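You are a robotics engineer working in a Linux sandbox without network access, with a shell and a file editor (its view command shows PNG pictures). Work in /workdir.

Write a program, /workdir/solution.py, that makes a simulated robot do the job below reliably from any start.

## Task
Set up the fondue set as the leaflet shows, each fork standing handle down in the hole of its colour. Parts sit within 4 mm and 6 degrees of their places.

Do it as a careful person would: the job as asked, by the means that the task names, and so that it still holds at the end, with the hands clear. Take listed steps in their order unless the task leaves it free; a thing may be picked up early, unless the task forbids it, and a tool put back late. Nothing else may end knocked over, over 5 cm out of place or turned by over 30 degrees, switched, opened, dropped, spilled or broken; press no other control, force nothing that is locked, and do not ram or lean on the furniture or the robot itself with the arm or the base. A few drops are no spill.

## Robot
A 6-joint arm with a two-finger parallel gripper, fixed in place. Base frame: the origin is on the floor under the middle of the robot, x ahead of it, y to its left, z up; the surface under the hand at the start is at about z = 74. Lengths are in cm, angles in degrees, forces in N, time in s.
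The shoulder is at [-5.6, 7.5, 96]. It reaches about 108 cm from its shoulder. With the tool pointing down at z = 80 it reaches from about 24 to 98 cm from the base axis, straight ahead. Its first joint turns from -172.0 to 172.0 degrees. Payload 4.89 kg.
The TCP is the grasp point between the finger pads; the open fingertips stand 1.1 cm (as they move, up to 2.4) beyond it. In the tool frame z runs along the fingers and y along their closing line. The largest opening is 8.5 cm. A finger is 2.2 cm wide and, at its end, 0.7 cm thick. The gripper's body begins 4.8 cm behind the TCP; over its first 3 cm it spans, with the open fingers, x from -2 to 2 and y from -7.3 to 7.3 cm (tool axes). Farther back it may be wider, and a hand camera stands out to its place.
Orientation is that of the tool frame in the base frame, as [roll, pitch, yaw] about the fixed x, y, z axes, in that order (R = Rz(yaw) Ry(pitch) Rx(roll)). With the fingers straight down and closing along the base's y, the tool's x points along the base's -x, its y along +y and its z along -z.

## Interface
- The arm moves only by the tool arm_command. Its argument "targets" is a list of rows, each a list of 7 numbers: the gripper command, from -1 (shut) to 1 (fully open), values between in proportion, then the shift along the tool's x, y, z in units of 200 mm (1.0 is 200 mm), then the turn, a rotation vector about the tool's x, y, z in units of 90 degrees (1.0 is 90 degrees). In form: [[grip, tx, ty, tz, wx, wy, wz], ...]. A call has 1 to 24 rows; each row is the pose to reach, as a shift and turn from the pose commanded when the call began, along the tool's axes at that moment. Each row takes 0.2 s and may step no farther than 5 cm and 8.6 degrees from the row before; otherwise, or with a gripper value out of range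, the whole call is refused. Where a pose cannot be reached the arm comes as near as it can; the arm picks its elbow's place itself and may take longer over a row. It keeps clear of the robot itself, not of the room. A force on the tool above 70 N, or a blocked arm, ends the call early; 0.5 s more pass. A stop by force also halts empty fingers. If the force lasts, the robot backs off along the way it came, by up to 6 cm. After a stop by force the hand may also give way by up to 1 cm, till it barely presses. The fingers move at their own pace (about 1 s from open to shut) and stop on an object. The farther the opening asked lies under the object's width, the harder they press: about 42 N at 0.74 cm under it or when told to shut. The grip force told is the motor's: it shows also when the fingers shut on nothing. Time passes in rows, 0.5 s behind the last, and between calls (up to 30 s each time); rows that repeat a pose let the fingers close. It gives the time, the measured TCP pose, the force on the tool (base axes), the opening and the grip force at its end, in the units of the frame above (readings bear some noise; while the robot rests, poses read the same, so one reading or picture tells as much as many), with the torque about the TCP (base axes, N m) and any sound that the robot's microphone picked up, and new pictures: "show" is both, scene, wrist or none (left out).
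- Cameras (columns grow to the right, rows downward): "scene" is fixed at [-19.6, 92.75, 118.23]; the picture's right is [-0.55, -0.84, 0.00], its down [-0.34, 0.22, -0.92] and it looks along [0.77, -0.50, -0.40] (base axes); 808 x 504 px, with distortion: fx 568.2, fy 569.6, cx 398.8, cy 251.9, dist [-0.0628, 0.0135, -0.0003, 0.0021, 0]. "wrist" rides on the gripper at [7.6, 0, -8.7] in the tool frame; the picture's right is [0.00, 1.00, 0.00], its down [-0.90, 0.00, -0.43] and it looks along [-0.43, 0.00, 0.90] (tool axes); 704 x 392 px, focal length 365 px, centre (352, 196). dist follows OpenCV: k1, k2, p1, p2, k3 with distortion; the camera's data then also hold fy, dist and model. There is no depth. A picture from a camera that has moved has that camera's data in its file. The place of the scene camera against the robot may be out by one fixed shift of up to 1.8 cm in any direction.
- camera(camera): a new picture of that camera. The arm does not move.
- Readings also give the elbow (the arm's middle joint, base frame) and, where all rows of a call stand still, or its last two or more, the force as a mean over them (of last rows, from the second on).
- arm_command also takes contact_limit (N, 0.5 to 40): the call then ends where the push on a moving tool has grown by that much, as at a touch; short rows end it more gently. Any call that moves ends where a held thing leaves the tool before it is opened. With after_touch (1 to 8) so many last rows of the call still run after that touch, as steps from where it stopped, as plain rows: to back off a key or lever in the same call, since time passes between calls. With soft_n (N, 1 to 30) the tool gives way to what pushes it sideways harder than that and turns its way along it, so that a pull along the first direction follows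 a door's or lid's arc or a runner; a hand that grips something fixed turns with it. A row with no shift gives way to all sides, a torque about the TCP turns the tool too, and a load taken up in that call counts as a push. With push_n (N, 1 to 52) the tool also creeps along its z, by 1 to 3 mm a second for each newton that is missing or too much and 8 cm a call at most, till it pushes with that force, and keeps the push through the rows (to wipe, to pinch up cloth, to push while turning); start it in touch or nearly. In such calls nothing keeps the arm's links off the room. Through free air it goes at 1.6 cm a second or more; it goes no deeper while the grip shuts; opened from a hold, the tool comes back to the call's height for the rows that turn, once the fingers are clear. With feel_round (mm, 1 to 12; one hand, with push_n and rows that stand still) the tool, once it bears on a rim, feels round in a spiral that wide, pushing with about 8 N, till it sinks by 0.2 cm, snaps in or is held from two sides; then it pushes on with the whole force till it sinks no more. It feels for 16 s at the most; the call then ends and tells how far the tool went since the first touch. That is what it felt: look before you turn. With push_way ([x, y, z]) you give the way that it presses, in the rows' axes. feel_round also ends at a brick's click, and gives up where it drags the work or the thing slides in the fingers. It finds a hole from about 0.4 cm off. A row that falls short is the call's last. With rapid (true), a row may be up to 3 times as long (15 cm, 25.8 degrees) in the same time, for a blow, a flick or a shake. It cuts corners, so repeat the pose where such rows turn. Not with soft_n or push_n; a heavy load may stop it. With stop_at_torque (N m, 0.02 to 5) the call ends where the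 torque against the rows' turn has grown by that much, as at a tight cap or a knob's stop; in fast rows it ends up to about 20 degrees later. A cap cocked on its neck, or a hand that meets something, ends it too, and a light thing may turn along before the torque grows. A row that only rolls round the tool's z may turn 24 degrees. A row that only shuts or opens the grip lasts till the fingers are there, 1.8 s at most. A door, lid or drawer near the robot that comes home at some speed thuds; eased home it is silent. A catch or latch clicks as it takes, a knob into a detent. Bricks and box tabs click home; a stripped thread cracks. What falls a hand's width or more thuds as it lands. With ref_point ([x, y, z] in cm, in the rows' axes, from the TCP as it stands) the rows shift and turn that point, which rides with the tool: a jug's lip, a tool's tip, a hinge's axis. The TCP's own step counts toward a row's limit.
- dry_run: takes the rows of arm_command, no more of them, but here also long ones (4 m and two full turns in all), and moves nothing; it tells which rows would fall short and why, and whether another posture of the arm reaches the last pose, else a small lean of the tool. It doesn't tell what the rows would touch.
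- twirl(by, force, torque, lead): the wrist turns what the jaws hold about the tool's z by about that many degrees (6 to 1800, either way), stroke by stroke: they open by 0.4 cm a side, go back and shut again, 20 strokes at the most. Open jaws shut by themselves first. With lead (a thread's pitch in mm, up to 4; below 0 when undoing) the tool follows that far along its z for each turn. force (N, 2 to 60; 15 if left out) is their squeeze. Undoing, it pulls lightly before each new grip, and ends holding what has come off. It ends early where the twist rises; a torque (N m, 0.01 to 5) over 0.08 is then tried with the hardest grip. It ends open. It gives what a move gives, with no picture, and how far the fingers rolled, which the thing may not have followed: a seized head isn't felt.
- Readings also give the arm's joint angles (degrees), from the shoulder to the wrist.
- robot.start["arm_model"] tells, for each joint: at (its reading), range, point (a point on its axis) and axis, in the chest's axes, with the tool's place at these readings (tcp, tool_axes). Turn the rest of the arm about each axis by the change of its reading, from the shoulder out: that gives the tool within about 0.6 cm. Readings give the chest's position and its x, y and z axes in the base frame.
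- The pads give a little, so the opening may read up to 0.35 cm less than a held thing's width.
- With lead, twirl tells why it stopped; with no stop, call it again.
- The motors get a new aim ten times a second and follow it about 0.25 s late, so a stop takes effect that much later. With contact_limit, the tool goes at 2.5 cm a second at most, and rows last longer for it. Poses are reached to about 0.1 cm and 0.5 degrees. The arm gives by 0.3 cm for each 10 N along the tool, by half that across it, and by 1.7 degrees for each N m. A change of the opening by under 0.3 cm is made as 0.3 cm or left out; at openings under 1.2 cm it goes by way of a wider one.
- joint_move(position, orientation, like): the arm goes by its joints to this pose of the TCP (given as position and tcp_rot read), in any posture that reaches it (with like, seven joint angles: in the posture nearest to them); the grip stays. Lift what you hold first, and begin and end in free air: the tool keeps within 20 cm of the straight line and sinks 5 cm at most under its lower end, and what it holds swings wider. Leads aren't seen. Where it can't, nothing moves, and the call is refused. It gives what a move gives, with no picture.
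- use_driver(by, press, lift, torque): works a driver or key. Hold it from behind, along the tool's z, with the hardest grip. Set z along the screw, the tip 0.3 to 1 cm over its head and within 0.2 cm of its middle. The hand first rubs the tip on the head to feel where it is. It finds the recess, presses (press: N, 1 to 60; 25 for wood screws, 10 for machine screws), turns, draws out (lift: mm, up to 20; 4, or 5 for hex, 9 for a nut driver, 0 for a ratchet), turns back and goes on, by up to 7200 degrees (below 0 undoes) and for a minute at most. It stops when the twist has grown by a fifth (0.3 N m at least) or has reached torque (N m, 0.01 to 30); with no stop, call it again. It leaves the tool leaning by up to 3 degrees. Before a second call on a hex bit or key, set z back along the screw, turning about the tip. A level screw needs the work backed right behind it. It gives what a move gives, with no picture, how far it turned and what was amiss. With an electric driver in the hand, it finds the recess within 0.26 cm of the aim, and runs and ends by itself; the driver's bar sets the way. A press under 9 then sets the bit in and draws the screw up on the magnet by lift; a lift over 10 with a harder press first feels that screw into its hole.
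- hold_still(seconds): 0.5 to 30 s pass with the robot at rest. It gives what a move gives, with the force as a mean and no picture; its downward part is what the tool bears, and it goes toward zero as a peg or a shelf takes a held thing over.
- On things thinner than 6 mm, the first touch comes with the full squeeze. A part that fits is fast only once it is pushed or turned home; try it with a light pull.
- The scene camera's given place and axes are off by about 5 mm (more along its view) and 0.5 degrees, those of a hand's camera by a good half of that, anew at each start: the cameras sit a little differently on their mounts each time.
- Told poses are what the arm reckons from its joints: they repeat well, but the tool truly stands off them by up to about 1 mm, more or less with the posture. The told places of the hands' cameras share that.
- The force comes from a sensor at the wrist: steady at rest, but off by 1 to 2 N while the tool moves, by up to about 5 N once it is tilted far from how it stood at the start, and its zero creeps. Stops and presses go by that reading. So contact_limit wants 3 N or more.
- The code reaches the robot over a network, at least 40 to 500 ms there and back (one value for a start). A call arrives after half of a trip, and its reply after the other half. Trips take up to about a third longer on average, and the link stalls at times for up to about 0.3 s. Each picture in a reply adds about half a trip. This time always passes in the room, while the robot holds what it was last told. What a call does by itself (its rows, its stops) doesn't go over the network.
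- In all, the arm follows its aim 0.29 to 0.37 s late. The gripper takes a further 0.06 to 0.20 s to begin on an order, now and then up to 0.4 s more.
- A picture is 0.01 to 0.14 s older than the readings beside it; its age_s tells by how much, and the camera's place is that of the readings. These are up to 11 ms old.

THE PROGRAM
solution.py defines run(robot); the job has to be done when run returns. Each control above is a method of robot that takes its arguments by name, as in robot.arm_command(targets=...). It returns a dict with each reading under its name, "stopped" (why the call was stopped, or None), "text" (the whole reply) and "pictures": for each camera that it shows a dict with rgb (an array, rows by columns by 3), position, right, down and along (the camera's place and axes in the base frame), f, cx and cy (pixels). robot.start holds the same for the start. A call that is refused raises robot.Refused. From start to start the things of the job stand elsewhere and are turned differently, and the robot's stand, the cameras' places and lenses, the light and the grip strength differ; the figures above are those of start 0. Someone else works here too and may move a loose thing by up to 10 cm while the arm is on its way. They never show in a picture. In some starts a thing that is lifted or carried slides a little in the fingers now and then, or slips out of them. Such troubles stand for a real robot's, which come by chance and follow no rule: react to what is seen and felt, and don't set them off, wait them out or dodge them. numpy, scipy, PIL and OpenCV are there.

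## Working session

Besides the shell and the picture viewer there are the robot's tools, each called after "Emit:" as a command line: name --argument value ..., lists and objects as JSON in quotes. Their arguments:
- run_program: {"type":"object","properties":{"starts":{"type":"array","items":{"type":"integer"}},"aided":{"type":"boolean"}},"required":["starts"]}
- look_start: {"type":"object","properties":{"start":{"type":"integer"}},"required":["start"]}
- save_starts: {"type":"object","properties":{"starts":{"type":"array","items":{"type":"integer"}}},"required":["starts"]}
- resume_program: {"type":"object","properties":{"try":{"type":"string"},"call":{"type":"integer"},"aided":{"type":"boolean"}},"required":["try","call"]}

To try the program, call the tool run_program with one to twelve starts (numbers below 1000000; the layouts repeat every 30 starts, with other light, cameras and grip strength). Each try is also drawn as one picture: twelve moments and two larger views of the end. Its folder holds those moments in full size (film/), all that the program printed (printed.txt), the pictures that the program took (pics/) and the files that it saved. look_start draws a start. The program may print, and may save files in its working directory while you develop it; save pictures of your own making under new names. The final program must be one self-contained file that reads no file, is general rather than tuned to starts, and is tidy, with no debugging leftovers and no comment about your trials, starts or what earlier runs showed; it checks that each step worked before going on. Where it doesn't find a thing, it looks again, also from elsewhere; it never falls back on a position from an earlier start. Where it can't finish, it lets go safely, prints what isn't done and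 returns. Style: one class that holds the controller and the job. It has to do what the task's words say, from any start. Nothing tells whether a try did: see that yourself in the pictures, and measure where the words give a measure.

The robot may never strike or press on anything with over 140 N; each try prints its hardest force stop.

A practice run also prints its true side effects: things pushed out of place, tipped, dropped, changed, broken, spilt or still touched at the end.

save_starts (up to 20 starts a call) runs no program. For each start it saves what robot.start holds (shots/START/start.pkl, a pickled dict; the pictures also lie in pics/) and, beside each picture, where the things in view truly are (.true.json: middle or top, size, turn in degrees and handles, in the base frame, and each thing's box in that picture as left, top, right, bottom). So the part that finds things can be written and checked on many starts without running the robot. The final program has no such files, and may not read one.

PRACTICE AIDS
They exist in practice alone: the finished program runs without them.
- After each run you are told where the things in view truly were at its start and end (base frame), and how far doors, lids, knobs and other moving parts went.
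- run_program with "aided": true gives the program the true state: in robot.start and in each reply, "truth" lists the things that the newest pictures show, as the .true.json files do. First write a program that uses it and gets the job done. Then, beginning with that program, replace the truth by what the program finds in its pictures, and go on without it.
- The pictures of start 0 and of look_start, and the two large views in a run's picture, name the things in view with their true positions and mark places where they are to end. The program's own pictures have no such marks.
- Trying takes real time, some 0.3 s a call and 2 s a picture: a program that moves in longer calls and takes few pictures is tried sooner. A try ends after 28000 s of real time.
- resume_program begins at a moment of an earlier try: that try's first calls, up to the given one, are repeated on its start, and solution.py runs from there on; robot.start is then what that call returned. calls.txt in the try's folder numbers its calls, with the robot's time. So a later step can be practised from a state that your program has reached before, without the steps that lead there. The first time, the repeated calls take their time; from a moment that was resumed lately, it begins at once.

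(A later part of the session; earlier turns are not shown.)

```bash
cd /workdir && cat src/a_head.py src/b_vision.py
```

```text
"""Sets up a fondue set: candle cup, tea light, three legs, ring, pot and three forks.

Things are found by fitting their outlines to the pictures of the wrist camera. A pose is a
4 x 4 matrix; a part's origin is the middle of its foot and its z is its axis. Units: cm, degrees.
"""
from contextlib import suppress
from types import SimpleNamespace

import cv2
import numpy as np
from scipy.optimize import least_squares
from scipy.spatial.transform import Rotation

UP = np.array([0.0, 0.0, 1.0])


# ---------------------------------------------------------------- geometry

def frame(shift=(0, 0, 0), turn=(0, 0, 0)):
    """The pose, or stack of poses, with this shift and rotation vector."""
    shift, turn = np.broadcast_arrays(np.asarray(shift, float), np.asarray(turn, float))
    pose = np.zeros(shift.shape[:-1] + (4, 4))
    turn = Rotation.from_rotvec(np.radians(turn).reshape(-1, 3)).as_matrix()
    pose[..., :3, :3] = turn.reshape(shift.shape[:-1] + (3, 3))
    pose[..., :3, 3], pose[..., 3, 3] = shift, 1
    return pose


def inverse(pose):
    return np.linalg.inv(pose)


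def apply(pose, points):
    return np.asarray(points) @ np.swapaxes(pose[..., :3, :3], -1, -2) + pose[..., None, :3, 3]


def heading(yaw):
    yaw = np.radians(yaw)
    return np.stack([np.cos(yaw), np.sin(yaw), 0 * yaw], -1)


def bearing(vector):
    return np.degrees(np.arctan2(vector[1], vector[0]))


def wrap(angle, period=360):
    return (angle + period / 2) % period - period / 2


def unit(vectors):
    return vectors / (np.linalg.norm(vectors, axis=-1, keepdims=True) + 1e-9)


def lean(pose):
    """The angle between a pose's z and the vertical."""
    return np.degrees(np.arccos(np.clip(pose[2, 2], -1, 1)))


def gap(a, b):
    """The distance between the origins of two poses, seen from above."""
    return np.linalg.norm(a[:2, 3] - b[:2, 3])


def fingertip(opening):
    """How far the fingertips stand beyond the TCP; they swing on an arc."""
    return np.sqrt(5.67 ** 2 - (opening / 2 - 0.55) ** 2) - 3.2


# ---------------------------------------------------------------- the parts
# An outline has one row for each edge point. A circular edge is told by the slopes of the two faces
# that meet there (90 faces up, 0 outward); it shows if just one of them faces the camera or, where
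# it is a crease with contrast, if either does. A wall shows its two sides.

FLAT, TOP, FOOT, COLLAR = (90, 90), (90, 0), (0, -90), (0, 0)


def circle(radius, z, faces=FLAT, at=(0, 0), count=None, crease=True):
    count = count or int(np.clip(14 * radius, 12, 48))
    return [(*at, z, *out, *np.cross(UP, out), radius, *faces, crease, 0)
            for out in heading(np.arange(count) * 360 / count)]


def wall(radius, start, end, count):
    """start and end are points on the axis, or heights; radius may differ between them."""
    start, end = (point * UP if np.isscalar(point) else np.array(point) for point in (start, end))
    return [(*centre, 0, 0, 0, *unit(end - start), width, 0, 0, 0, side) for side in (-1, 1)
            for centre, width in zip(np.linspace(start, end, count), np.linspace(*np.resize(radius, 2), count))]


def patch(colour, radius, z, at=(0, 0), count=8):
    """Points round a circle that show this colour."""
    return [(colour, np.array([*at, z]) + radius * heading(np.arange(count) * 360 / count))]


def stripe(colour, heights):
    """Points along a rod's axis that show this colour."""
    return [(colour, np.outer([z], UP)) for z in heights]


def shape(outline, colours=(), period=0):
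    """period is the turn about its axis after which the part looks the same; 0 if it is round."""
    table = np.array(outline, float)
    return SimpleNamespace(
        centre=table[:, :3], out=table[:, 3:6], along=table[:, 6:9], radius=table[:, 9],
        faces=heading(table[:, 10:12].T), crease=table[:, 12] > 0, side=table[:, 13],
        table=table, colours=colours, period=period)


BOARD_THICKNESS, TRAY_FLOOR, RECESS_DEPTH, HOLE_DEPTH = 2.8, 0.4, 0.6, 2.2
LEG_HOLES = [5.8 * heading(angle)[:2] for angle in (210, 90, 330)]
FORK_HOLES = {"blue": (11.8, 5.0), "yellow": (11.8, 0.0), "red": (11.8, -5.0)}

# The board's origin is the middle of the recess, level with the top; x points to the fork holes.
BOARD_MARKS = shape(sum((circle(1.355, 0, at=at, count=24) for at in FORK_HOLES.values()), []),
                    sum((patch(colour, 1.0, 0, at) for colour, at in FORK_HOLES.items()), []), period=360)
BOARD = shape(sum((circle(1.355, 0, at=at, count=24) + circle(0.66, 0, at=at) for at in FORK_HOLES.values()), [])
              + sum((circle(0.635, 0, at=at, count=16) for at in LEG_HOLES), []), BOARD_MARKS.colours)
CUP = shape(circle(2.41, 1.58, TOP) + circle(2.39, 0.02, FOOT, count=24) + circle(2.15, 1.6, count=12),
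            patch("brass", 2.2, 1.6) + patch("brass", 1.2, 1.0))
TEA_LIGHT = shape(circle(1.92, 1.7, TOP, count=36) + circle(1.9, 0.05, FOOT, count=12), patch("pale", 1.2, 1.7))
RING = shape(circle(6.89, 0.8, TOP) + circle(4.46, 0.8) + circle(6.9, 0, FOOT, count=24)
             + sum((circle(0.425, 0.8, at=at) for at in LEG_HOLES), []),
             patch("dark", 5.0, 0.8, count=12) + patch("dark", 6.5, 0.8, count=12), period=120)
POT = shape(circle(5.475, 6.22, count=64) + wall((0.93, 1.13), (-6.8, 0, 4.86), (-9.6, 0, 5.25), 8),
            patch("red", 0.4, 5.0, (-8.5, 0)) + patch("cream", 4.6, 6.0), period=360)

LEG_TOP = circle(0.61, 8.8, TOP) + circle(0.3, 8.8, COLLAR, count=8) + wall(0.3, 9.1, 9.5, 2)
RACKED_LEG = shape(LEG_TOP + wall(0.6, 2.4, 8.4, 8) + circle(0.69, 1.6, COLLAR))
SEATED_LEG = shape(LEG_TOP + wall(0.6, 3.0, 8.4, 8) + circle(0.635, HOLE_DEPTH, COLLAR))
HELD_LEG = shape(LEG_TOP + wall(0.6, 0.5, 8.4, 10) + circle(0.6, 0.2, (0, -40), count=20, crease=False))
FALLEN_LEG = shape(circle(0.6, 8.8, TOP, count=16) + wall(0.27, 8.95, 9.35, 3) + wall((0.24, 0.14), 9.5, 9.9, 3)
                   + wall(0.6, 0.6, 8.4, 10) + circle(0.6, 0.33, (0, -30), count=16, crease=False)
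                   + circle(0.41, 0, (-30, -90), count=16, crease=False), stripe("steel", (4.5, 1.0, 2.8, 6.3, 8.0)))

FORK_TOP = circle(0.59, 7.45, (0, 25), count=16) + circle(0.385, 8.0, (25, 90), count=16) + wall(0.2, 8.8, 14, 5)
FORK = (FORK_TOP + wall(0.595, 0.6, 7.2, 8) + circle(0.595, 0.24, (0, -33), count=20, crease=False)
        + circle(0.39, 0, (-33, -90), crease=False))
SEATED_FORK = FORK_TOP + wall(0.595, 2.8, 7.2, 8)




# ---------------------------------------------------------------- pictures

def colour_maps(lab):
    """For each colour name, how well (0 to 1) each pixel shows it."""
    light, chroma = lab[..., 0], np.hypot(lab[..., 1], lab[..., 2])
    hue = np.degrees(np.arctan2(lab[..., 2], lab[..., 1]))
    purity = chroma / (light + 16)

    def ramp(value, none, full):
        return np.clip((value - none) / (full - none), 0, 1)

    def near(centre, width):
        return ramp(abs(wrap(hue - centre)), width + 10, width)

    return {
        "red": near(32, 10) * ramp(purity, 0.4, 0.6),
        "yellow": near(83, 12) * ramp(purity, 0.47, 0.6),
        "blue": near(280, 20) * ramp(purity, 0.15, 0.3),
        "brass": near(88, 22) * np.maximum(ramp(purity, 0.42, 0.55), ramp(light, 88, 95)),
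        "pale": ramp(light, 45, 65) * ramp(purity, 0.3, 0.2),
        "cream": ramp(light, 30, 45) * ramp(purity, 0.42, 0.3) * near(85, 25),
        "steel": ramp(purity, 0.3, 0.2),
        "dark": ramp(light, 52, 42) * ramp(chroma, 12, 7),
    }


def make_view(picture, camera, tool, opening):
    """Prepares a picture: its colours, its edges by direction, and the pixels that no finger hides."""
    lab = cv2.cvtColor(picture["rgb"].astype(np.float32) / 255, cv2.COLOR_RGB2Lab)
    lab = cv2.GaussianBlur(lab, (0, 0), 0.7)
    across, down = cv2.Sobel(lab, -1, 1, 0) / 8, cv2.Sobel(lab, -1, 0, 1) / 8
    power = (across ** 2 + down ** 2).sum(2)
    noise = np.sqrt(np.median(power))
    edges = np.dstack([(across ** 2 - down ** 2).sum(2), 2 * (across * down).sum(2)])
    edges /= (power + (2.5 * noise) ** 2)[..., None]
    view = SimpleNamespace(
        camera=camera, tool=tool, f=picture["f"], centre=np.array([picture["cx"], picture["cy"]]),
        lab=lab, noise=noise, colours=colour_maps(lab), free=np.ones(lab.shape[:2], np.float32),
        edges=[edges, cv2.GaussianBlur(edges, (0, 0), 1.5) * 1.5])
    pad = [(x, y, z) for x in (-1.1, 1.1) for y, z in ((0, 0), (0.75, 0), (1.3, -2), (1.5, -4), (0, -6))]
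    link = [(1.3, 1.0, -3.7), (1.3, 3.0, -4.3), (1.3, 4.0, -7), (-1, 0, -7)]
    for side in (-1, 1):
        for body in (pad, link):
            corners = (np.array(body) + (0, opening / 2, fingertip(opening))) * (1, side, 1)
            hull = cv2.convexHull(project(view, apply(tool, corners)).round().astype(np.int32))
            cv2.fillConvexPoly(view.free, hull, 0)
    view.free = cv2.erode(view.free, np.ones((5, 5)), borderValue=0)
    return view


def project(view, points):
    local = (points - view.camera[:3, 3]) @ view.camera[:3, :3]
    return local[..., :2] / np.maximum(local[..., 2:], 1e-3) * view.f + view.centre


def sample(image, pixels):
    """The image's values at these pixels; 0 outside."""
    flat = np.clip(pixels.reshape(-1, 2), -9, 9999).astype(np.float32)
    rows = np.resize(flat, (len(flat) // 1000 + 1, 1000, 2))
    values = cv2.remap(image, rows, None, cv2.INTER_LINEAR)
    return values.reshape(rows.size // 2, -1)[:len(flat)].reshape(pixels.shape[:-1] + image.shape[2:])


def trace(view, part, poses):
    """A part's outline in a picture: pixels, unit normals, and which points face the camera."""
    eye = np.einsum("...ji,...j->...i", poses[..., :3, :3], view.camera[:3, 3] - poses[..., :3, 3])
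    eye = eye[..., None, :] - part.centre
    across = np.cross(part.along, eye)
    graze = np.minimum(part.radius / (np.linalg.norm(across, axis=-1) + 1e-9), 1)[..., None]
    across = unit(across)
    flank = graze * np.cross(across, part.along) + np.sqrt(1 - graze ** 2) * part.side[:, None] * across
    walls = part.side != 0
    out = np.where(walls[:, None], flank, part.out)
    beside = (out * eye).sum(-1) - part.radius
    first, second = (face[:, 0] * beside + face[:, 1] * eye[..., 2] > 0 for face in part.faces)
    end_on = abs((unit(eye) * part.along).sum(-1)) > 0.85
    facing = np.where(walls, graze[..., 0] < 1, ((first != second) | (first & part.crease)) & ~end_on)
    points = part.centre + part.radius[:, None] * out
    pixels = project(view, apply(poses, points))
    tangent = unit(project(view, apply(poses, points + 0.01 * part.along)) - pixels)
    return pixels, tangent[..., ::-1] * (1, -1), facing


def edge_match(view, part, poses, coarse=False):
    """How well the picture's edges follow the outline (up to 1), and how many points they bear out."""
    pixels, normals, facing = trace(view, part, poses)
    seen = facing * (sample(view.free, pixels) > 0.5)
    edges = sample(view.edges[coarse], pixels)
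    x, y = normals[..., 0], normals[..., 1]
    support = ((edges[..., 0] * (x * x - y * y) + edges[..., 1] * 2 * x * y) * seen).sum(-1)
    return support / (0.7 * seen + 0.3 * facing + 1e-3).sum(-1), support


def colour_match(view, part, poses):
    """How well the part's colours show (0 to 1), where they are in sight."""
    if not part.colours:
        return np.ones(poses.shape[:-2])
    shown = seen = total = 0
    for colour, points in part.colours:
        pixels = project(view, apply(poses, points))
        free = sample(view.free, pixels)
        shown = shown + (sample(view.colours[colour], pixels) * free).sum(-1)
        seen, total = seen + free.sum(-1), total + len(points)
    return shown / np.maximum(seen, 0.4 * total)


def match(view, part, poses, coarse=False):
    return edge_match(view, part, poses, coarse)[0] * (0.25 + 0.75 * colour_match(view, part, poses))


def nearest_edges(view, part, pose, reach):
    """The edge next to each outline point: which points have one, its pixel, normal and weight."""
    pixels, normals, facing = trace(view, part, pose)
    steps = np.arange(-reach - 1.5, reach + 2, 0.5)
    lines = pixels[:, None] + steps[:, None] * normals[:, None]
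    profile = sample(view.lab, lines)
    slope = np.linalg.norm(profile[:, 2:] - profile[:, :-2], axis=2)
    left, middle, right = slope[:, :-2], slope[:, 1:-1], slope[:, 2:]
    strength = middle / (middle + 5 * view.noise)
    peaks = (middle > left) & (middle >= right) & (middle > 1.5 * view.noise)
    merit = peaks * strength * np.exp(-0.5 * (steps[2:-2] / (0.6 * reach)) ** 2)
    best = np.arange(len(pixels)), merit.argmax(1)
    curve = np.minimum((left - 2 * middle + right)[best], -1e-6)
    offset = steps[2:-2][best[1]] + 0.25 * (left - right)[best] / curve
    found = pixels + offset[:, None] * normals
    good = facing & (merit[best] > 0) & (sample(view.free, pixels) > 0.5) & (sample(view.free, found) > 0.5)
    return good, found[good], normals[good], strength[best][good]


def misfit(view, part, pose, edges):
    good, found, normals, weight = edges
    return ((trace(view, part, pose)[0][good] - found) * normals).sum(1) * weight


def nudge(pose, change, axes=None):
    """The pose after a small shift and turn (six numbers) in these axes, else in its own."""
    step = frame(change[..., :3], change[..., 3:])
    return pose @ step if axes is None else axes @ step @ inverse(axes) @ pose


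def fit(views, part, pose, spread, axes=None, start=np.zeros(6), reaches=(4, 2.5, 1.5)):
    """Draws a pose onto the edges; spread tells how far each of its six numbers may be off."""
    x = start / spread
    for reach in reaches:
        edges = [nearest_edges(view, part, nudge(pose, x * spread, axes), reach) for view in views]

        def errors(x):
            moved = nudge(pose, x * spread, axes)
            pixels = np.concatenate([misfit(v, part, moved, e) for v, e in zip(views, edges)]) / (0.2 * reach)
            return np.r_[np.sign(pixels) * np.sqrt(np.log1p(pixels ** 2)), x]

        x = least_squares(errors, x, max_nfev=8).x
    return nudge(pose, x * spread, axes)


def search(views, part, pose, spread, axes=None, effort=1):
    """Like fit, for a pose that may be off by many pixels: tries ever closer clouds of poses first."""
    random = np.random.default_rng(0)
    best = np.zeros((1, 6))
    for scale, count in ((1, 1500), (0.4, 600), (0.15, 400), (0.06, 300)):
        parents = best[random.integers(len(best), size=effort * count)]
        cloud = np.r_[best, parents + scale * random.normal(size=parents.shape)]
        poses = nudge(pose, cloud * spread, axes)
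        merit = np.mean([match(view, part, poses, scale > 0.2) for view in views], 0) - 0.003 * (cloud ** 2).sum(1)
        best = cloud[np.argsort(-merit)[:15]]
    return fit(views, part, pose, spread, axes, best[0] * spread, (2.5, 1.5))


def detect(view, part, rest, near=None, radius=60, count=4):
    """The likeliest places of a part in one picture, each with its match, best first.

    rest is the pose that the part would have at x = y = 0 and yaw 0.
    """
    middle = view.camera[:2, 3] if near is None else near[:2]
    key = part.colours[0][1].mean(0) if part.colours else part.centre.mean(0)
    key = apply(rest, key)[0]
    distance = view.camera[2, 3] - key[2]
    ticks = np.arange(-radius, radius, 2.5 * distance / view.f)
    spots = np.stack(np.meshgrid(ticks, ticks, key[2]), -1).reshape(-1, 3)
    spots = spots[np.hypot(*spots.T[:2]) < radius] + (*middle, 0)
    spots = spots[sample(view.free, project(view, spots)) > 0.5]
    turn = frame(-key) @ rest
    if part.colours:
        colour, points = part.colours[0]
        shown = sample(view.colours[colour], project(view, spots[:, None] + apply(turn, points)))
        spots = spots[shown.mean(1) > 0.45]
    period = part.period if lean(rest) < 1 else 360
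    yaws = np.arange(0, period, 4.0) if period else np.zeros(1)
    found, sparse = [], shape(part.table[::7])
    for some in np.array_split(spots, len(spots) * len(yaws) // 20000 + 1):
        poses = (frame(some[:, None], yaws[:, None] * UP) @ turn).reshape(-1, 4, 4)
        poses = poses[colour_match(view, part, poses) > 0.45]
        poses = poses[np.argsort(-match(view, sparse, poses, coarse=True))[:1000]]
        found.append((match(view, part, poses, coarse=True), poses))
    merit, poses = map(np.concatenate, zip(*found))
    results = []
    while len(results) < count and merit.max(initial=0) > 0.15:
        best = poses[merit.argmax()]
        merit[np.linalg.norm(poses[:, :2, 3] - best[:2, 3], axis=1) < 1.5] = 0
        best = fit([view], part, best, np.array([0.3, 0.3, 0.2, 0.1, 0.1, 3]), frame(best[:3, 3]))
        results.append((float(match(view, part, best)), best))
    return sorted(results, key=lambda result: -result[0])


def triangulate(views, view, part, pose, centre, rod):
    """From a guess that fits one picture, the poses that fit all pictures best; a rod is tried both ways round."""
    ray = unit(view.camera[:3, 3] - centre)
    across = unit(np.cross(ray, pose[:3, 2 if rod else 0]))
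    axes = frame(centre)
    axes[:3, :3] = np.c_[np.cross(across, ray), across, ray]
    spread = np.array([0.5, 0.12, 1.2, 0.1, 14, 1.5] if rod else [0.2, 0.2, 1.2, 9, 9, 3])
    return [search(views, part, nudge(pose, np.r_[0, 0, 0, flip * UP], axes), spread, axes, effort=3)
            for flip in ((0, 180) if rod else (0,))]
```

```bash
cd /workdir && cat src/c_arm.py
```

```text
# ---------------------------------------------------------------- the arm

DOWN = frame(turn=(0, 180, 0))
WIDEST = 8.5


def hand(position=(0, 0, 0), yaw=0, tilt=0, roll=0):
    """A tool pose: fingers down, the camera looking toward yaw; tilt swings the fingers that way."""
    pose = frame(position)
    pose[:3, :3] = Rotation.from_euler("ZYX", [yaw, -tilt, roll], degrees=True).as_matrix()
    return pose @ DOWN


def hand_angles(pose):
    """Yaw, tilt and roll of a tool pose; the yaw is counted so that the last joint needn't flip."""
    yaw, pitch, roll = Rotation.from_matrix((pose @ DOWN)[:3, :3]).as_euler("ZYX", degrees=True)
    arm = bearing(pose[:2, 3] - (6, 0)) - 11
    return np.array([arm + wrap(yaw - arm), -pitch, roll])


def raised(pose, height):
    return frame(height * UP) @ pose


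def backed(tool, distance):
    """The tool pose this far back along the fingers."""
    return tool @ frame(-distance * UP)


def line(start, goal, stride):
    """Tool poses in even steps from just after the start to the goal."""
    a, b = (np.r_[pose[:3, 3], hand_angles(pose)] for pose in (start, goal))
    count = int(max(np.linalg.norm(b[:3] - a[:3]) / stride, abs(b[3:] - a[3:]).sum() / 8)) + 1
    return [hand(point[:3], *point[3:]) for point in np.linspace(a, b, count + 1)[1:]]


def strain(tool):
    """0 for a pose that the arm reaches with ease; grows beyond its reach and its wrist's limits."""
    wrist = tool[:3, 3] - 24.2 * tool[:3, 2] - (6, 0, 96)
    turn = bearing(wrist) - np.degrees(np.arcsin(min(1, 13.4 / np.hypot(*wrist[:2]))))
    bend = np.cross(heading(turn + 90), tool[:3, 2])
    wrist += 10 * unit(bend)
    reach = np.hypot(wrist @ heading(turn), wrist[2])
    twist = abs(bearing([bend @ tool[:3, 0], bend @ tool[:3, 1]]))
    return max(0, reach - 80) + max(0, twist - 165) / 5 + 20 * max(0, 0.3 - np.linalg.norm(bend))


def within_reach(tool):
    """The pose drawn toward the robot as far as the arm needs."""
    while strain(tool) > 0 and np.hypot(*tool[:2, 3]) > 45:
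        tool = frame(-heading(bearing(tool[:2, 3]))) @ tool
    return tool


def hand_body(opening):
    """Points that fill the fingers, the gripper's body and the camera, in tool axes."""
    def box(low, high):
        ticks = [np.linspace(a, b, int((b - a) / 1.5) + 2) for a, b in zip(low, high)]
        return np.stack(np.meshgrid(*ticks), -1).reshape(-1, 3)

    inner, tip = opening / 2, fingertip(opening)
    half = np.r_[box((-1.1, inner, tip - 1), (1.1, inner + 0.8, tip)),
                 box((-1.1, inner, tip - 4), (1.1, inner + 1.5, tip - 1)),
                 box((-1.5, inner, tip - 6), (1.5, inner + 3.3, tip - 4.2)),
                 box((-2, 0, -9), (2, 7.3, -4.8)), box((-3.5, 0, -20), (3.5, 4, -9)), box((2, 0, -9), (11, 3, -7))]
    return np.r_[half, half * (1, -1, 1)]


def distances(points, posts):
    """How far each point is beside and above each upright post (x, y, radius, top)."""
    posts = np.reshape(posts, (-1, 4))
    return np.linalg.norm(points[:, None, :2] - posts[:, :2], axis=2) - posts[:, 2], points[:, 2:] - posts[:, 3]


# ---------------------------------------------------------------- the steps of the leaflet

LYING = frame(turn=(0, -90, 0))
PINCH = 1.55  # how far beyond the TCP a thin thing lies between the pads


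def grips_from_above(height, width, yaws=range(0, 360, 15), radius=0):
    """Tool poses in a part's axes, with the fingertips at this height and closing along a radius."""
    return [(0, hand(radius * heading(yaw) + (height + fingertip(width)) * UP, yaw + 90)) for yaw in yaws]


def grips_on_lying_rod(heights):
    """Slanted grips that let the hand stand a lying rod up, then grips that serve just to move it."""
    def grip(z, yaw, tilt):
        return frame(z * UP) @ inverse(LYING) @ backed(hand(yaw=yaw, tilt=tilt), PINCH)

    return ([(60 * rank + 5 * abs(skew), grip(z, skew, 25)) for rank, z in enumerate(heights) for skew in (0, -12, 12)]
            + [(400 + 10 * abs(z - 5), grip(z, yaw, tilt)) for z in (2, 3.5, 5, 6.5)
               for yaw, tilt in ((0, 0), (0, -20), (180, 0), (180, 20))])


def step(name, looks, rest, grips, jaws, seat, entry, radius, height, turns=range(0, 360, 15)):
    """One part to be put in its place.

    looks are its shapes as it waits, when fallen, in the hand and when seated; rest is how it waits,
    over the tray's floor; grips are tool poses in its axes, each with a handicap; jaws are the openings
    before the grip, on the part, and asked for; seat is its place on the board, which it enters from
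    the height entry; turns are the yaws that it may have there.
    """
    waiting, fallen, held, seated = looks
    hull = [radius * heading(np.arange(0, 360, 30)) + z * UP for z in np.linspace(0, height, int(height / 2) + 2)]
    return SimpleNamespace(
        name=name, waiting=waiting, fallen=fallen, held=shape(held.table), seated=seated, rest=rest, grips=grips,
        open=jaws[0], width=jaws[1], squeeze=jaws[2], seat=frame(seat), entry=entry, radius=radius, height=height,
        turns=turns, rod=radius < 1, body=np.concatenate(hull + [fallen.centre[fallen.side != 0]]),
        pose=None, homes=[], tried=[], astray=False, done=False)


def leaflet():
    steps = [
        step("candle cup", [CUP] * 4, frame(), grips_from_above(0.8, 4.8), (6.8, 4.8, 4.0),
             (0, 0, -RECESS_DEPTH), RECESS_DEPTH, 2.4, 1.6),
        step("tea light", [TEA_LIGHT] * 4, frame(), grips_from_above(1.0, 3.8), (5.8, 3.8, 3.4),
             (0, 0, 0.3), 0.7, 1.9, 1.7)]
    steps += [
        step(f"leg {number}", [RACKED_LEG, FALLEN_LEG, HELD_LEG, SEATED_LEG], frame(),
             grips_from_above(5.4, 1.2) + grips_on_lying_rod((5.8, 7.4, 4.8)), (3.2, 1.2, 0),
             (*hole, -HOLE_DEPTH), HOLE_DEPTH, 0.6, 10)
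        for number, hole in enumerate(LEG_HOLES, 1)]
    steps += [
        step("ring", [RING] * 4, frame(0.9 * UP), grips_from_above(0.1, 2.5, (30, 150, 270), 5.675),
             (4.5, 2.5, 0), (0, 0, 6.6), 1.2, 6.9, 0.8, turns=(0, 120, 240)),
        step("pot", [POT] * 4, frame(), grips_from_above(3.9, 0.6, (0,), 5.4), (3.0, 0.6, 0),
             (0, 0, 6.6), 0.9, 5.7, 6.4, turns=(0,))]
    for colour, hole in FORK_HOLES.items():
        free = shape(FORK, stripe(colour, (4.0, 1.0, 2.5, 5.5, 7.2)))
        seated = shape(SEATED_FORK, stripe(colour, (3.5, 5.0, 6.5)))
        steps.append(step(f"{colour} fork", [free, free, free, seated], raised(LYING, 1.6),
                          grips_on_lying_rod((5.8, 4.8)), (2.8, 1.15, 0),
                          (*hole, -HOLE_DEPTH), HOLE_DEPTH, 0.6, 19.2, turns=range(-60, 65, 5)))
    return steps


def middle(part, pose):
    """The middle of a part's main body."""
    return apply(pose, min(part.height, 9) / 2 * UP)[0]


def unrolled(pose):
    """A leaning rod's pose, turned about the rod so that its y is level."""
    level = unit(np.cross(pose[:3, 2], UP))
    pose = pose.copy()
    pose[:3, :2] = np.c_[np.cross(level, pose[:3, 2]), level]
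    return pose
```

```bash
cd /workdir && cat src/d_job.py
```

```text
class Setback(Exception):
    """A step went wrong."""


class Fondue:
    """The controller and the job."""

    def __init__(self, robot):
        self.robot = robot
        self.read(robot.start)
        self.asked = self.opening
        picture = robot.start["pictures"]["wrist"]
        camera = frame(picture["position"])
        axes = np.stack([picture["right"], picture["down"], picture["along"]], 1)
        camera[:3, :3] = Rotation.from_matrix(axes).as_matrix()
        self.mount = inverse(self.tool) @ camera
        self.table = 74.0
        self.board = None
        self.steps = leaflet()
        self.rack = []
        self.held = None  # the part in the hand
        self.hold = None  # its pose in tool axes

    # ------------------------------------------------------------ moving

    def read(self, reply):
        self.reply = reply
        self.opening = reply["opening"]
        self.tool = frame(reply["position"])
        self.tool[:3, :3] = Rotation.from_euler("xyz", reply["tcp_rot"], degrees=True).as_matrix()

    def move(self, *goals, opening=None, stride=4.0, rest=0, show=False, **options):
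        """Goes through the goals in straight lines. Returns False if the move was cut short."""
        if opening is not None:
            self.asked = opening
        corners = [self.tool, *goals]
        path = sum((line(a, b, stride) for a, b in zip(corners, goals)), []) + corners[-1:] * rest
        while path:
            rows, path = inverse(self.tool) @ path[:24], path[24:]
            turns = Rotation.from_matrix(rows[:, :3, :3]).as_rotvec(degrees=True)
            targets = np.c_[np.full(len(rows), 2 * self.asked / WIDEST - 1), rows[:, :3, 3] / 20, turns / 90]
            if show and not path:
                options["show"] = "wrist"
            self.read(self.robot.arm_command(targets=targets.tolist(), **options))
            stopped = self.reply["stopped"] or ""
            if self.held and ("left the tool" in stopped or self.opening < self.held.width - 0.35):
                self.held.pose, self.held = self.tool @ self.hold, None
                raise Setback("it slipped out of the fingers")
            if stopped or "out of reach" in self.reply["text"]:
                return False
        return True

    def over(self, tool):
        """The pose above this one, upright enough and high enough to travel from."""
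        yaw, tilt, _ = hand_angles(tool)
        return hand((*tool[:2, 3], max(tool[2, 3], self.table + 24)), yaw, np.clip(tilt, -20, 10))

    def travel(self, goal, **options):
        """Goes to the goal over the tops of all things."""
        overs = [within_reach(self.over(tool)) for tool in (self.tool, goal)]
        if not self.move(*overs, goal, **options):
            raise Setback("the arm was stopped on its way")

    def carry(self, goal, **options):
        """Takes the held part to the goal, with the hand upright and 3 cm over the things on the way."""
        here, there = self.tool[:3, 3], goal[:3, 3]
        (yaw, tilt, _), (new_yaw, new_tilt, _) = hand_angles(self.tool), hand_angles(goal)
        tilt = min(tilt, new_tilt, key=abs)
        path = [self.tool]
        for corner in (hand(here, yaw, tilt), hand(here, new_yaw, tilt), hand(there, new_yaw, tilt), goal):
            path += line(path[-1], corner, 2)
        body = np.r_[hand_body(self.opening), apply(self.hold, self.held.body)]
        posts = self.posts(self.held) + [(0, 0, np.inf, self.board[2, 3])]
        heights = []
        for tool in path:
            beside, above = distances(apply(tool, body), posts)
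            heights.append(tool[2, 3] + 3 - above[beside < 1.5].min())
        heights[-1] = max(heights[-1], goal[2, 3])
        index = np.arange(len(path))
        heights = (heights - 2 * np.maximum(abs(index[:, None] - index) - 2, 0)).max(1)
        path = [raised(tool, height - tool[2, 3]) for tool, height in zip(path, heights)]
        if not self.move(*path, goal, stride=3, **options):
            raise Setback("the arm was stopped on its way")

    def settle(self, goal):
        """Goes to a pose close by as exactly as the arm can."""
        for _ in range(4):
            self.move(goal, stride=2, rest=1)
            if np.linalg.norm((self.tool - goal)[:3] @ (0, 0, 5, 1)) < 0.05:
                break

    def posts(self, but=None):
        """The things that stand up, each as (x, y, radius, top)."""
        return self.rack + [(*part.pose[:2, 3], part.radius, part.pose[2, 3] + part.height) for part in self.steps
                            if part is not but and part.pose is not None and lean(part.pose) < 45]

    def trouble(self, tool, opening, posts):
        """0 for a tool pose that is in reach and has room; about 200 where it begins to be neither."""
        body = np.concatenate([apply(backed(tool, back), hand_body(opening)) for back in (0, 3, 6)])
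        room = np.maximum(*distances(body, posts)).min(initial=1.5)
        return 130 * (1.5 - room) + 1000 * max(0, -room) + 130 * max(strain(tool), strain(backed(tool, 3)))

    # ------------------------------------------------------------ looking

    def look(self):
        """The picture that the last move ended with, else a new one."""
        if "wrist" not in self.reply.get("pictures", {}):
            self.move(rest=1, show=True)
        return make_view(self.reply["pictures"]["wrist"], self.tool @ self.mount, self.tool, self.opening)

    def gaze(self, point, distance, turn=0, tilt=0):
        """Looks at a point from this far; turn is the yaw away from the arm's own direction."""
        eye = self.mount[:3, 3] + distance * np.array([-0.29, 0, 0.957])
        tool = within_reach(hand(point, bearing(point) + turn, tilt) @ frame(-eye))
        beside, above = distances(apply(tool, hand_body(WIDEST)), self.posts())
        tool = within_reach(raised(tool, 2.5 - above[beside < 4].min(initial=2.5)))
        self.travel(tool, opening=None if self.held else WIDEST, rest=1, show=True)
        return self.look()

    def stations(self):
        """Points to look at, from the likeliest on, that together cover all the table within reach."""
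        if self.board is None:
            scene = self.robot.start["pictures"]["scene"]
            eye, along = np.array(scene["position"]), np.array(scene["along"])
            centre = bearing(eye + along * (self.table - eye[2]) / along[2])
        else:
            centre = bearing(self.board[:2, 3])
        for turn, radius in ((25, 72), (-25, 72), (0, 62), (30, 55), (-30, 55), (20, 85), (-20, 85),
                             (60, 65), (-60, 65), (0, 42), (95, 65), (-95, 65)):
            yield radius * heading(wrap(centre + turn)) + self.table * UP

    def find_board(self):
        """Finds the board: first where it last stood, then anywhere."""
        known = [] if self.board is None else [(apply(self.board, (8, 0, 0))[0], turn) for turn in (0, -50, 50)]
        for point, turn in known + [(point, 0) for point in self.stations()]:
            if self.track_board(self.gaze(point, 40, turn, -10)):
                return
        raise Setback("the board is not to be seen")

    def track_board(self, view):
        """Brings the board's pose up to date if this picture shows it."""
        if self.board is not None:
            pose = search([view], BOARD, self.board, np.array([0.1, 0.1, 0.05, 0.02, 0.02, 0.2]))
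            if edge_match(view, BOARD, pose)[1] > 24:
                self.board = pose
                return True
        for merit, pose in detect(view, BOARD_MARKS, frame((self.table + BOARD_THICKNESS) * UP))[:1]:
            if merit > 0.6:
                for part in self.steps:
                    if part.done:
                        part.pose = pose @ inverse(self.board) @ part.pose
                self.board = pose
                return True
        return False

    def calibrate(self):
        """Finds how the camera truly sits on the hand, and the board, from views at several angles."""
        views, poses = [], []
        for distance, turn, tilt in ((38, 0, -5), (25, 0, 22), (30, -75, -25), (24, 0, -18), (30, 75, -25),
                                     (28, 75, 10), (28, -75, 10)):
            view = self.gaze(apply(self.board, (4, 0, 0))[0], distance, turn, tilt)
            pose = search([view], BOARD, self.board, np.array([0.6, 0.6, 0.4, 0.3, 0.3, 1.5]))
            if match(view, BOARD, pose) > 0.6:
                views.append(view)
                poses.append(pose)
        if len(views) < 5:
            raise Setback("the board was lost from sight")
        spread = np.array([1, 1, 1, 0.03, 0.03, 3, 0.3, 0.3, 0.3, 0.5, 0.5, 0.5])
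        board = frame(poses[0][:3, 3], bearing(poses[0][:2, 0]) * UP)
        edges = [nearest_edges(view, BOARD, pose, 1.5) for view, pose in zip(views, poses)]

        def errors(x):
            for view in views:
                view.camera = view.tool @ nudge(self.mount, (x * spread)[6:])
            pose = nudge(board, (x * spread)[:6])
            return np.r_[np.concatenate([misfit(v, BOARD, pose, e) for v, e in zip(views, edges)]) / 2, x]

        solved = least_squares(errors, np.zeros(12))
        if np.median(abs(solved.fun)) > 0.5:
            raise Setback("the views of the board disagree")
        self.board = nudge(board, (solved.x * spread)[:6])
        self.mount = nudge(self.mount, (solved.x * spread)[6:])
        self.table = self.board[2, 3] - BOARD_THICKNESS

    def is_vacant(self, part, pose):
        """Whether no other part is known to be at this place."""
        return all(np.linalg.norm(middle(part, pose) - middle(other, other.pose)) > 0.8
                   for other in self.steps if other is not part and other.pose is not None)

    def spot(self, view, part, near=None):
        """Where this picture shows the part waiting, if anywhere."""
        rest = raised(part.rest, self.table + TRAY_FLOOR)
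        for merit, pose in detect(view, part.waiting, rest, near, 60 if near is None else 14, count=6):
            if merit > 0.6 and self.is_vacant(part, pose):
                return pose
        return None

    def survey(self):
        """Looks over the table till all parts have been seen, and notes where each could be set down again."""
        for point in self.stations():
            view = self.gaze(point, 44, 0, -8)
            for part in self.steps:
                if part.pose is None:
                    part.pose = self.spot(view, part)
            if all(part.pose is not None for part in self.steps):
                break
        seen = [part for part in self.steps if part.pose is not None]
        legs = [part for part in seen if part.waiting is RACKED_LEG]
        for leg, pose in zip(legs, sorted((leg.pose for leg in legs), key=lambda pose: gap(pose, self.board))):
            leg.pose = pose
            self.rack.append((*pose[:2, 3], 2, self.table + 2))
        for part in seen:
            part.homes = [part.pose]
        vacated = [part.pose[:3, 3] for part in seen if part.waiting is CUP or part.waiting is TEA_LIGHT]
        for leg in legs if vacated else []:
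            spot = np.mean(vacated, 0) + leg.radius * UP
            leg.homes += [frame(spot, (bearing(spot) + turn) * UP) @ LYING @ frame(-5 * UP) for turn in (0, -35, 35)]

    def guesses(self, view, part, near=None, radius=60):
        """What in this picture might be the part, as it waits or fallen: match, shape and pose, best first."""
        fallen = raised(LYING, part.radius) if part.rod else frame()
        forms = ((part.waiting, raised(part.rest, self.table + TRAY_FLOOR)),
                 (part.fallen, raised(fallen, self.table + BOARD_THICKNESS / 2)))
        found = [(merit, form, pose) for form, rest in forms for merit, pose in detect(view, form, rest, near, radius)]
        return sorted(found, key=lambda guess: -guess[0])

    def leads(self, part):
        """Points where the part may be: whatever looks like it near its last place, then anywhere."""
        looks = [(point, 44, 0, None) for point in self.stations()]
        if part.pose is not None:
            point = np.r_[middle(part, part.pose)[:2], self.table]
            looks = [(point, 34, turn, point) for turn in (-45, 45)] + looks
        for point, distance, turn, near in looks:
            view = self.gaze(point, distance, turn, -8)
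            guesses = self.guesses(view, part, near, 60 if near is None else 22)
            points = [middle(part, pose) for merit, _, pose in guesses if merit > 0.42 and self.is_vacant(part, pose)]
            yield from points[:3]

    def hunt(self, part, point):
        """Looks from three sides for a part that may lie anyhow; returns its shape and the pictures."""
        views = [self.gaze(point, 21 + part.radius, turn, 12) for turn in (-75, 0, 75)]
        found = []
        for view in views:
            for _, form, guess in self.guesses(view, part, point, 7)[:3]:
                for pose in triangulate(views, view, form, guess, middle(part, guess), lean(guess) > 45):
                    if self.is_vacant(part, pose) and apply(pose, part.body)[:, 2].min() > self.table - 0.5:
                        merits = sorted(match(other, form, pose) for other in views)
                        found.append((np.average(merits, weights=(1, 2, 1)), form, pose))
        merit, form, pose = max(found, key=lambda entry: entry[0], default=(0, None, None))
        if merit < 0.5:
            return None
        part.pose = pose
        return form, [view for view in views if match(view, form, pose) > 0.35]

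    def sight(self, part):
        """Finds the part from close by; returns its shape and the pictures that show it."""
        if part.pose is not None and not part.astray:
            point = middle(part, part.pose)
            view = self.gaze(point, 22 + part.radius, -45)
            pose = self.spot(view, part, point)
            if pose is not None:
                part.pose = pose
                return part.waiting, [view]
        part.astray, visited = True, []
        for point in self.leads(part):
            if len(visited) < 12 and all(np.linalg.norm(point - other) > 4 for other in visited):
                visited.append(point)
                found = self.hunt(part, point)
                if found:
                    return found
        raise Setback("it is not to be seen")

    # ------------------------------------------------------------ taking and placing

    def grip_for(self, part):
        """The best grip on the part as it lies, in its own axes; grips that were tried there count less."""
        if part.rod and lean(part.pose) > 15:
            part.pose = unrolled(part.pose)
        rim = [(x, y, 0) for x in np.arange(-8, 15) for y in np.arange(-7.5, 8) if abs(x - 3) > 10 or abs(y) > 7]
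        posts = self.posts(part) + [(x, y, 1, z) for x, y, z in apply(self.board, rim)]
        choices = []
        for handicap, grip in part.grips:
            tool = part.pose @ grip
            trouble = self.trouble(tool, part.open, posts) if lean(tool @ DOWN) < 55 else np.inf
            if trouble < 500:
                yaw, _, roll = hand_angles(tool)
                repeats = sum(gap(tool, old) < 0.7 and abs(tool[:3, 1] @ old[:3, 1]) > 0.8 for old in part.tried)
                cost = handicap + trouble + 300 * repeats + abs(wrap(yaw - bearing(tool[:2, 3]))) + 3 * abs(roll)
                choices.append((cost, grip))
        if not choices:
            raise Setback("it lies so that it can't be gripped")
        return min(choices, key=lambda choice: choice[0])[1]

    def pick(self, part):
        """Takes the part and lifts it."""
        form, views = self.sight(part)
        grip = self.grip_for(part)
        part.tried.append(part.pose @ grip)
        self.travel(within_reach(backed(part.pose @ grip, 6)), opening=part.open, rest=1, show=True)
        views.append(self.look())
        spread = np.array([0.2, 0.2, 0.1, 0.3, 0.3, 1.5])
        part.pose = search(views, form, part.pose, spread, frame(middle(part, part.pose)))
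        if edge_match(views[-1], form, part.pose)[0] < 0.3:
            raise Setback("it is no longer where it was seen")
        tool = part.pose @ grip
        self.move(backed(tool, 5.5 if lean(part.pose) < 45 else 3), stride=2)
        if self.move(tool, stride=0.3, contact_limit=7):
            self.settle(tool)
        elif np.linalg.norm((self.tool - tool)[:3, 3]) < (1.2 if part.rod else 0.5):
            self.move(backed(self.tool, 0.15), rest=1)
        else:
            raise Setback("the fingers met something")
        self.move(opening=part.squeeze, rest=5)
        if abs(self.opening - part.width) > 0.25:
            raise Setback("the fingers did not close on it")
        hold = inverse(self.tool) @ part.pose
        pinch = apply(hold @ grip, PINCH * UP)[0]
        square = np.degrees(np.cross(hold[:3, 2], unit(hold[:3, 2] * (1, 0, 1))))
        self.held, self.hold = part, frame(pinch * (1, 0, 1), square) @ frame(-pinch) @ hold
        self.move(raised(self.tool, 4), stride=1)
        if self.hold[2, 2] > -0.2:
            raise Setback("it can't be stood up in this grip")

    def gauge(self, view, felt=False):
        """Brings the part's pose in the hand up to date; felt tells that a touch has given its height."""
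        part = self.held
        axes = frame(apply(view.tool, PINCH * UP)[0], hand_angles(view.tool)[0] * UP)
        twist = 0.1 if part.rod else 1.5
        firm = np.array([0.08, 0.03, 0.02 if felt else 0.08, 0.3, 0.7, twist])
        slid = np.array([0.3, 0.03, 0.02 if felt else 0.6, 0.3, 2, twist])
        poses = [search([view], part.held, view.tool @ self.hold, firm, axes),
                 search([view], part.held, view.tool @ self.hold, slid, axes, effort=4)]
        merits = [match(view, part.held, pose) - doubt for pose, doubt in zip(poses, (0, 0.05))]
        if max(merits) > 0.25:
            self.hold = inverse(view.tool) @ poses[np.argmax(merits)]

    def seat_for(self, part):
        """The part's place on the board, turned as suits the hand."""
        slanted = lean(self.hold @ DOWN) > 45
        yaw = bearing(self.board[:2, 0 if slanted else 1])

        def cost(seat):
            tool = self.aim(seat, 0)
            return abs(wrap(hand_angles(tool)[0] - yaw)) + self.trouble(tool, part.open, self.posts(part))

        return min((part.seat @ frame(turn=turn * UP) for turn in part.turns), key=cost)

    def aim(self, seat, height):
        """The tool pose that holds the part this high over its seat."""
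        return raised(self.board @ seat, height) @ inverse(self.hold)

    def approach(self, part, felt):
        """Carries the part to where the camera sees it and the board just ahead; returns its seat."""
        for _ in range(3):
            seat, before = self.seat_for(part), self.board
            tool = self.aim(seat, part.entry + 3)
            self.carry(within_reach(frame(tool[:3, 2] * (-8, -8, 0)) @ tool), rest=1, show=True)
            view = self.look()
            self.gauge(view, felt)
            if not self.track_board(view):
                self.find_board()
            elif gap(before, self.board) < 1:
                return seat
        raise Setback("the board does not stay in its place")

    def is_down(self, part, seat):
        """Whether the held part has sunk into its seat."""
        if not part.rod:
            self.gauge(self.look())
        return (self.tool @ self.hold)[2, 3] - (self.board @ seat)[2, 3] < (0.9 if part.rod else 0.3)

    def insert(self, part):
        """Lowers the part into its seat by touch; after a miss it looks again and feels round."""
        for attempt in range(4):
            seat = self.approach(part, felt=attempt > 0 and part.rod)
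            self.move(self.aim(seat, part.entry + 3), stride=2)
            self.settle(self.aim(seat, part.entry + 0.8))
            self.move(raised(self.tool, -part.entry - 2), stride=0.15, contact_limit=7, show=not part.rod)
            if attempt and not self.is_down(part, seat):
                self.move(rest=3, push_n=8, push_way=(-UP @ self.tool[:3, :3]).tolist(), feel_round=4)
            if self.is_down(part, seat):
                return
            pose = self.tool @ self.hold
            if part.rod:
                self.hold = inverse(self.tool) @ raised(pose, self.board[2, 3] - pose[2, 3])
            self.move(raised(self.tool, 3), stride=1)
        raise Setback("it does not go into its place")

    def release(self, opening):
        """Lets go and draws the hand back along the fingers."""
        if self.held:
            self.held.pose, self.held = self.tool @ self.hold, None
        self.move(opening=opening, rest=4)
        self.move(backed(self.tool, 6), stride=2)

    def put_back(self, part):
        """Sets the held part down where it, or another part, stood at first."""
        tools = [home @ inverse(self.hold) for home in part.homes or [part.pose]]
        tool = min(tools, key=lambda tool: 5 * lean(tool @ DOWN) + self.trouble(tool, part.open, self.posts(part)))
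        self.carry(raised(tool, 3))
        self.move(raised(tool, -1), stride=0.15, contact_limit=6)

    def is_seated(self, part):
        """Whether two pictures from different sides show the part in its place."""
        views = []
        for turn in (-50, 50, 0, -95):
            views.append(self.gaze(middle(part, self.board @ part.seat), 26, turn))
            self.track_board(views[-1])
            if len(views) > 1:
                goal = self.board @ part.seat
                axes = frame(middle(part, goal))
                pose = search(views, part.seated, goal, np.array([0.15, 0.15, 0.1, 1, 1, 2]), axes)
                turned = abs(bearing((inverse(goal) @ pose)[:2, 0])) if part.seated.period else 0
                if (sum(match(view, part.seated, pose) > 0.42 for view in views) > 1 and max(lean(pose), turned) < 4.5
                        and np.linalg.norm(middle(part, pose) - axes[:3, 3]) < 0.33):
                    part.pose = pose
                    return True
        return False

    # ------------------------------------------------------------ the job

    def put(self, part):
        """Does one step of the leaflet."""
        if part.astray:
            self.find_board()
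            if part.pose is not None and gap(part.pose, self.board @ part.seat) < 2 and self.is_seated(part):
                return
        self.pick(part)
        self.insert(part)
        self.release(part.width + 1.4)
        if not self.is_seated(part):
            raise Setback("it does not sit in its place")

    def recover(self, part):
        """Frees the hand after a setback."""
        part.astray = True
        if self.held:
            with suppress(Setback):
                self.put_back(part)
        self.release(max(self.asked, part.open))

    def prepare(self):
        """Finds the board and the parts. Returns whether the board was found."""
        for _ in range(3):
            try:
                self.find_board()
                self.calibrate()
                self.survey()
                return True
            except Setback as setback:
                print(setback)
        return False

    def accomplish(self, part):
        """Tries a step till it is done, six times at the most."""
        for _ in range(6):
            try:
                self.put(part)
                part.done = True
                break
            except Setback as setback:
                print(f"{part.name}: {setback}")
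                self.recover(part)
        return part.done

    def work(self):
        if self.prepare():
            for part in self.steps:
                if not self.accomplish(part):
                    break
        self.move(self.over(self.tool))
        left = [part.name for part in self.steps if not part.done]
        print("Not done: " + ", ".join(left) if left else "The fondue set is set up.")


def run(robot):
    Fondue(robot).work()
```

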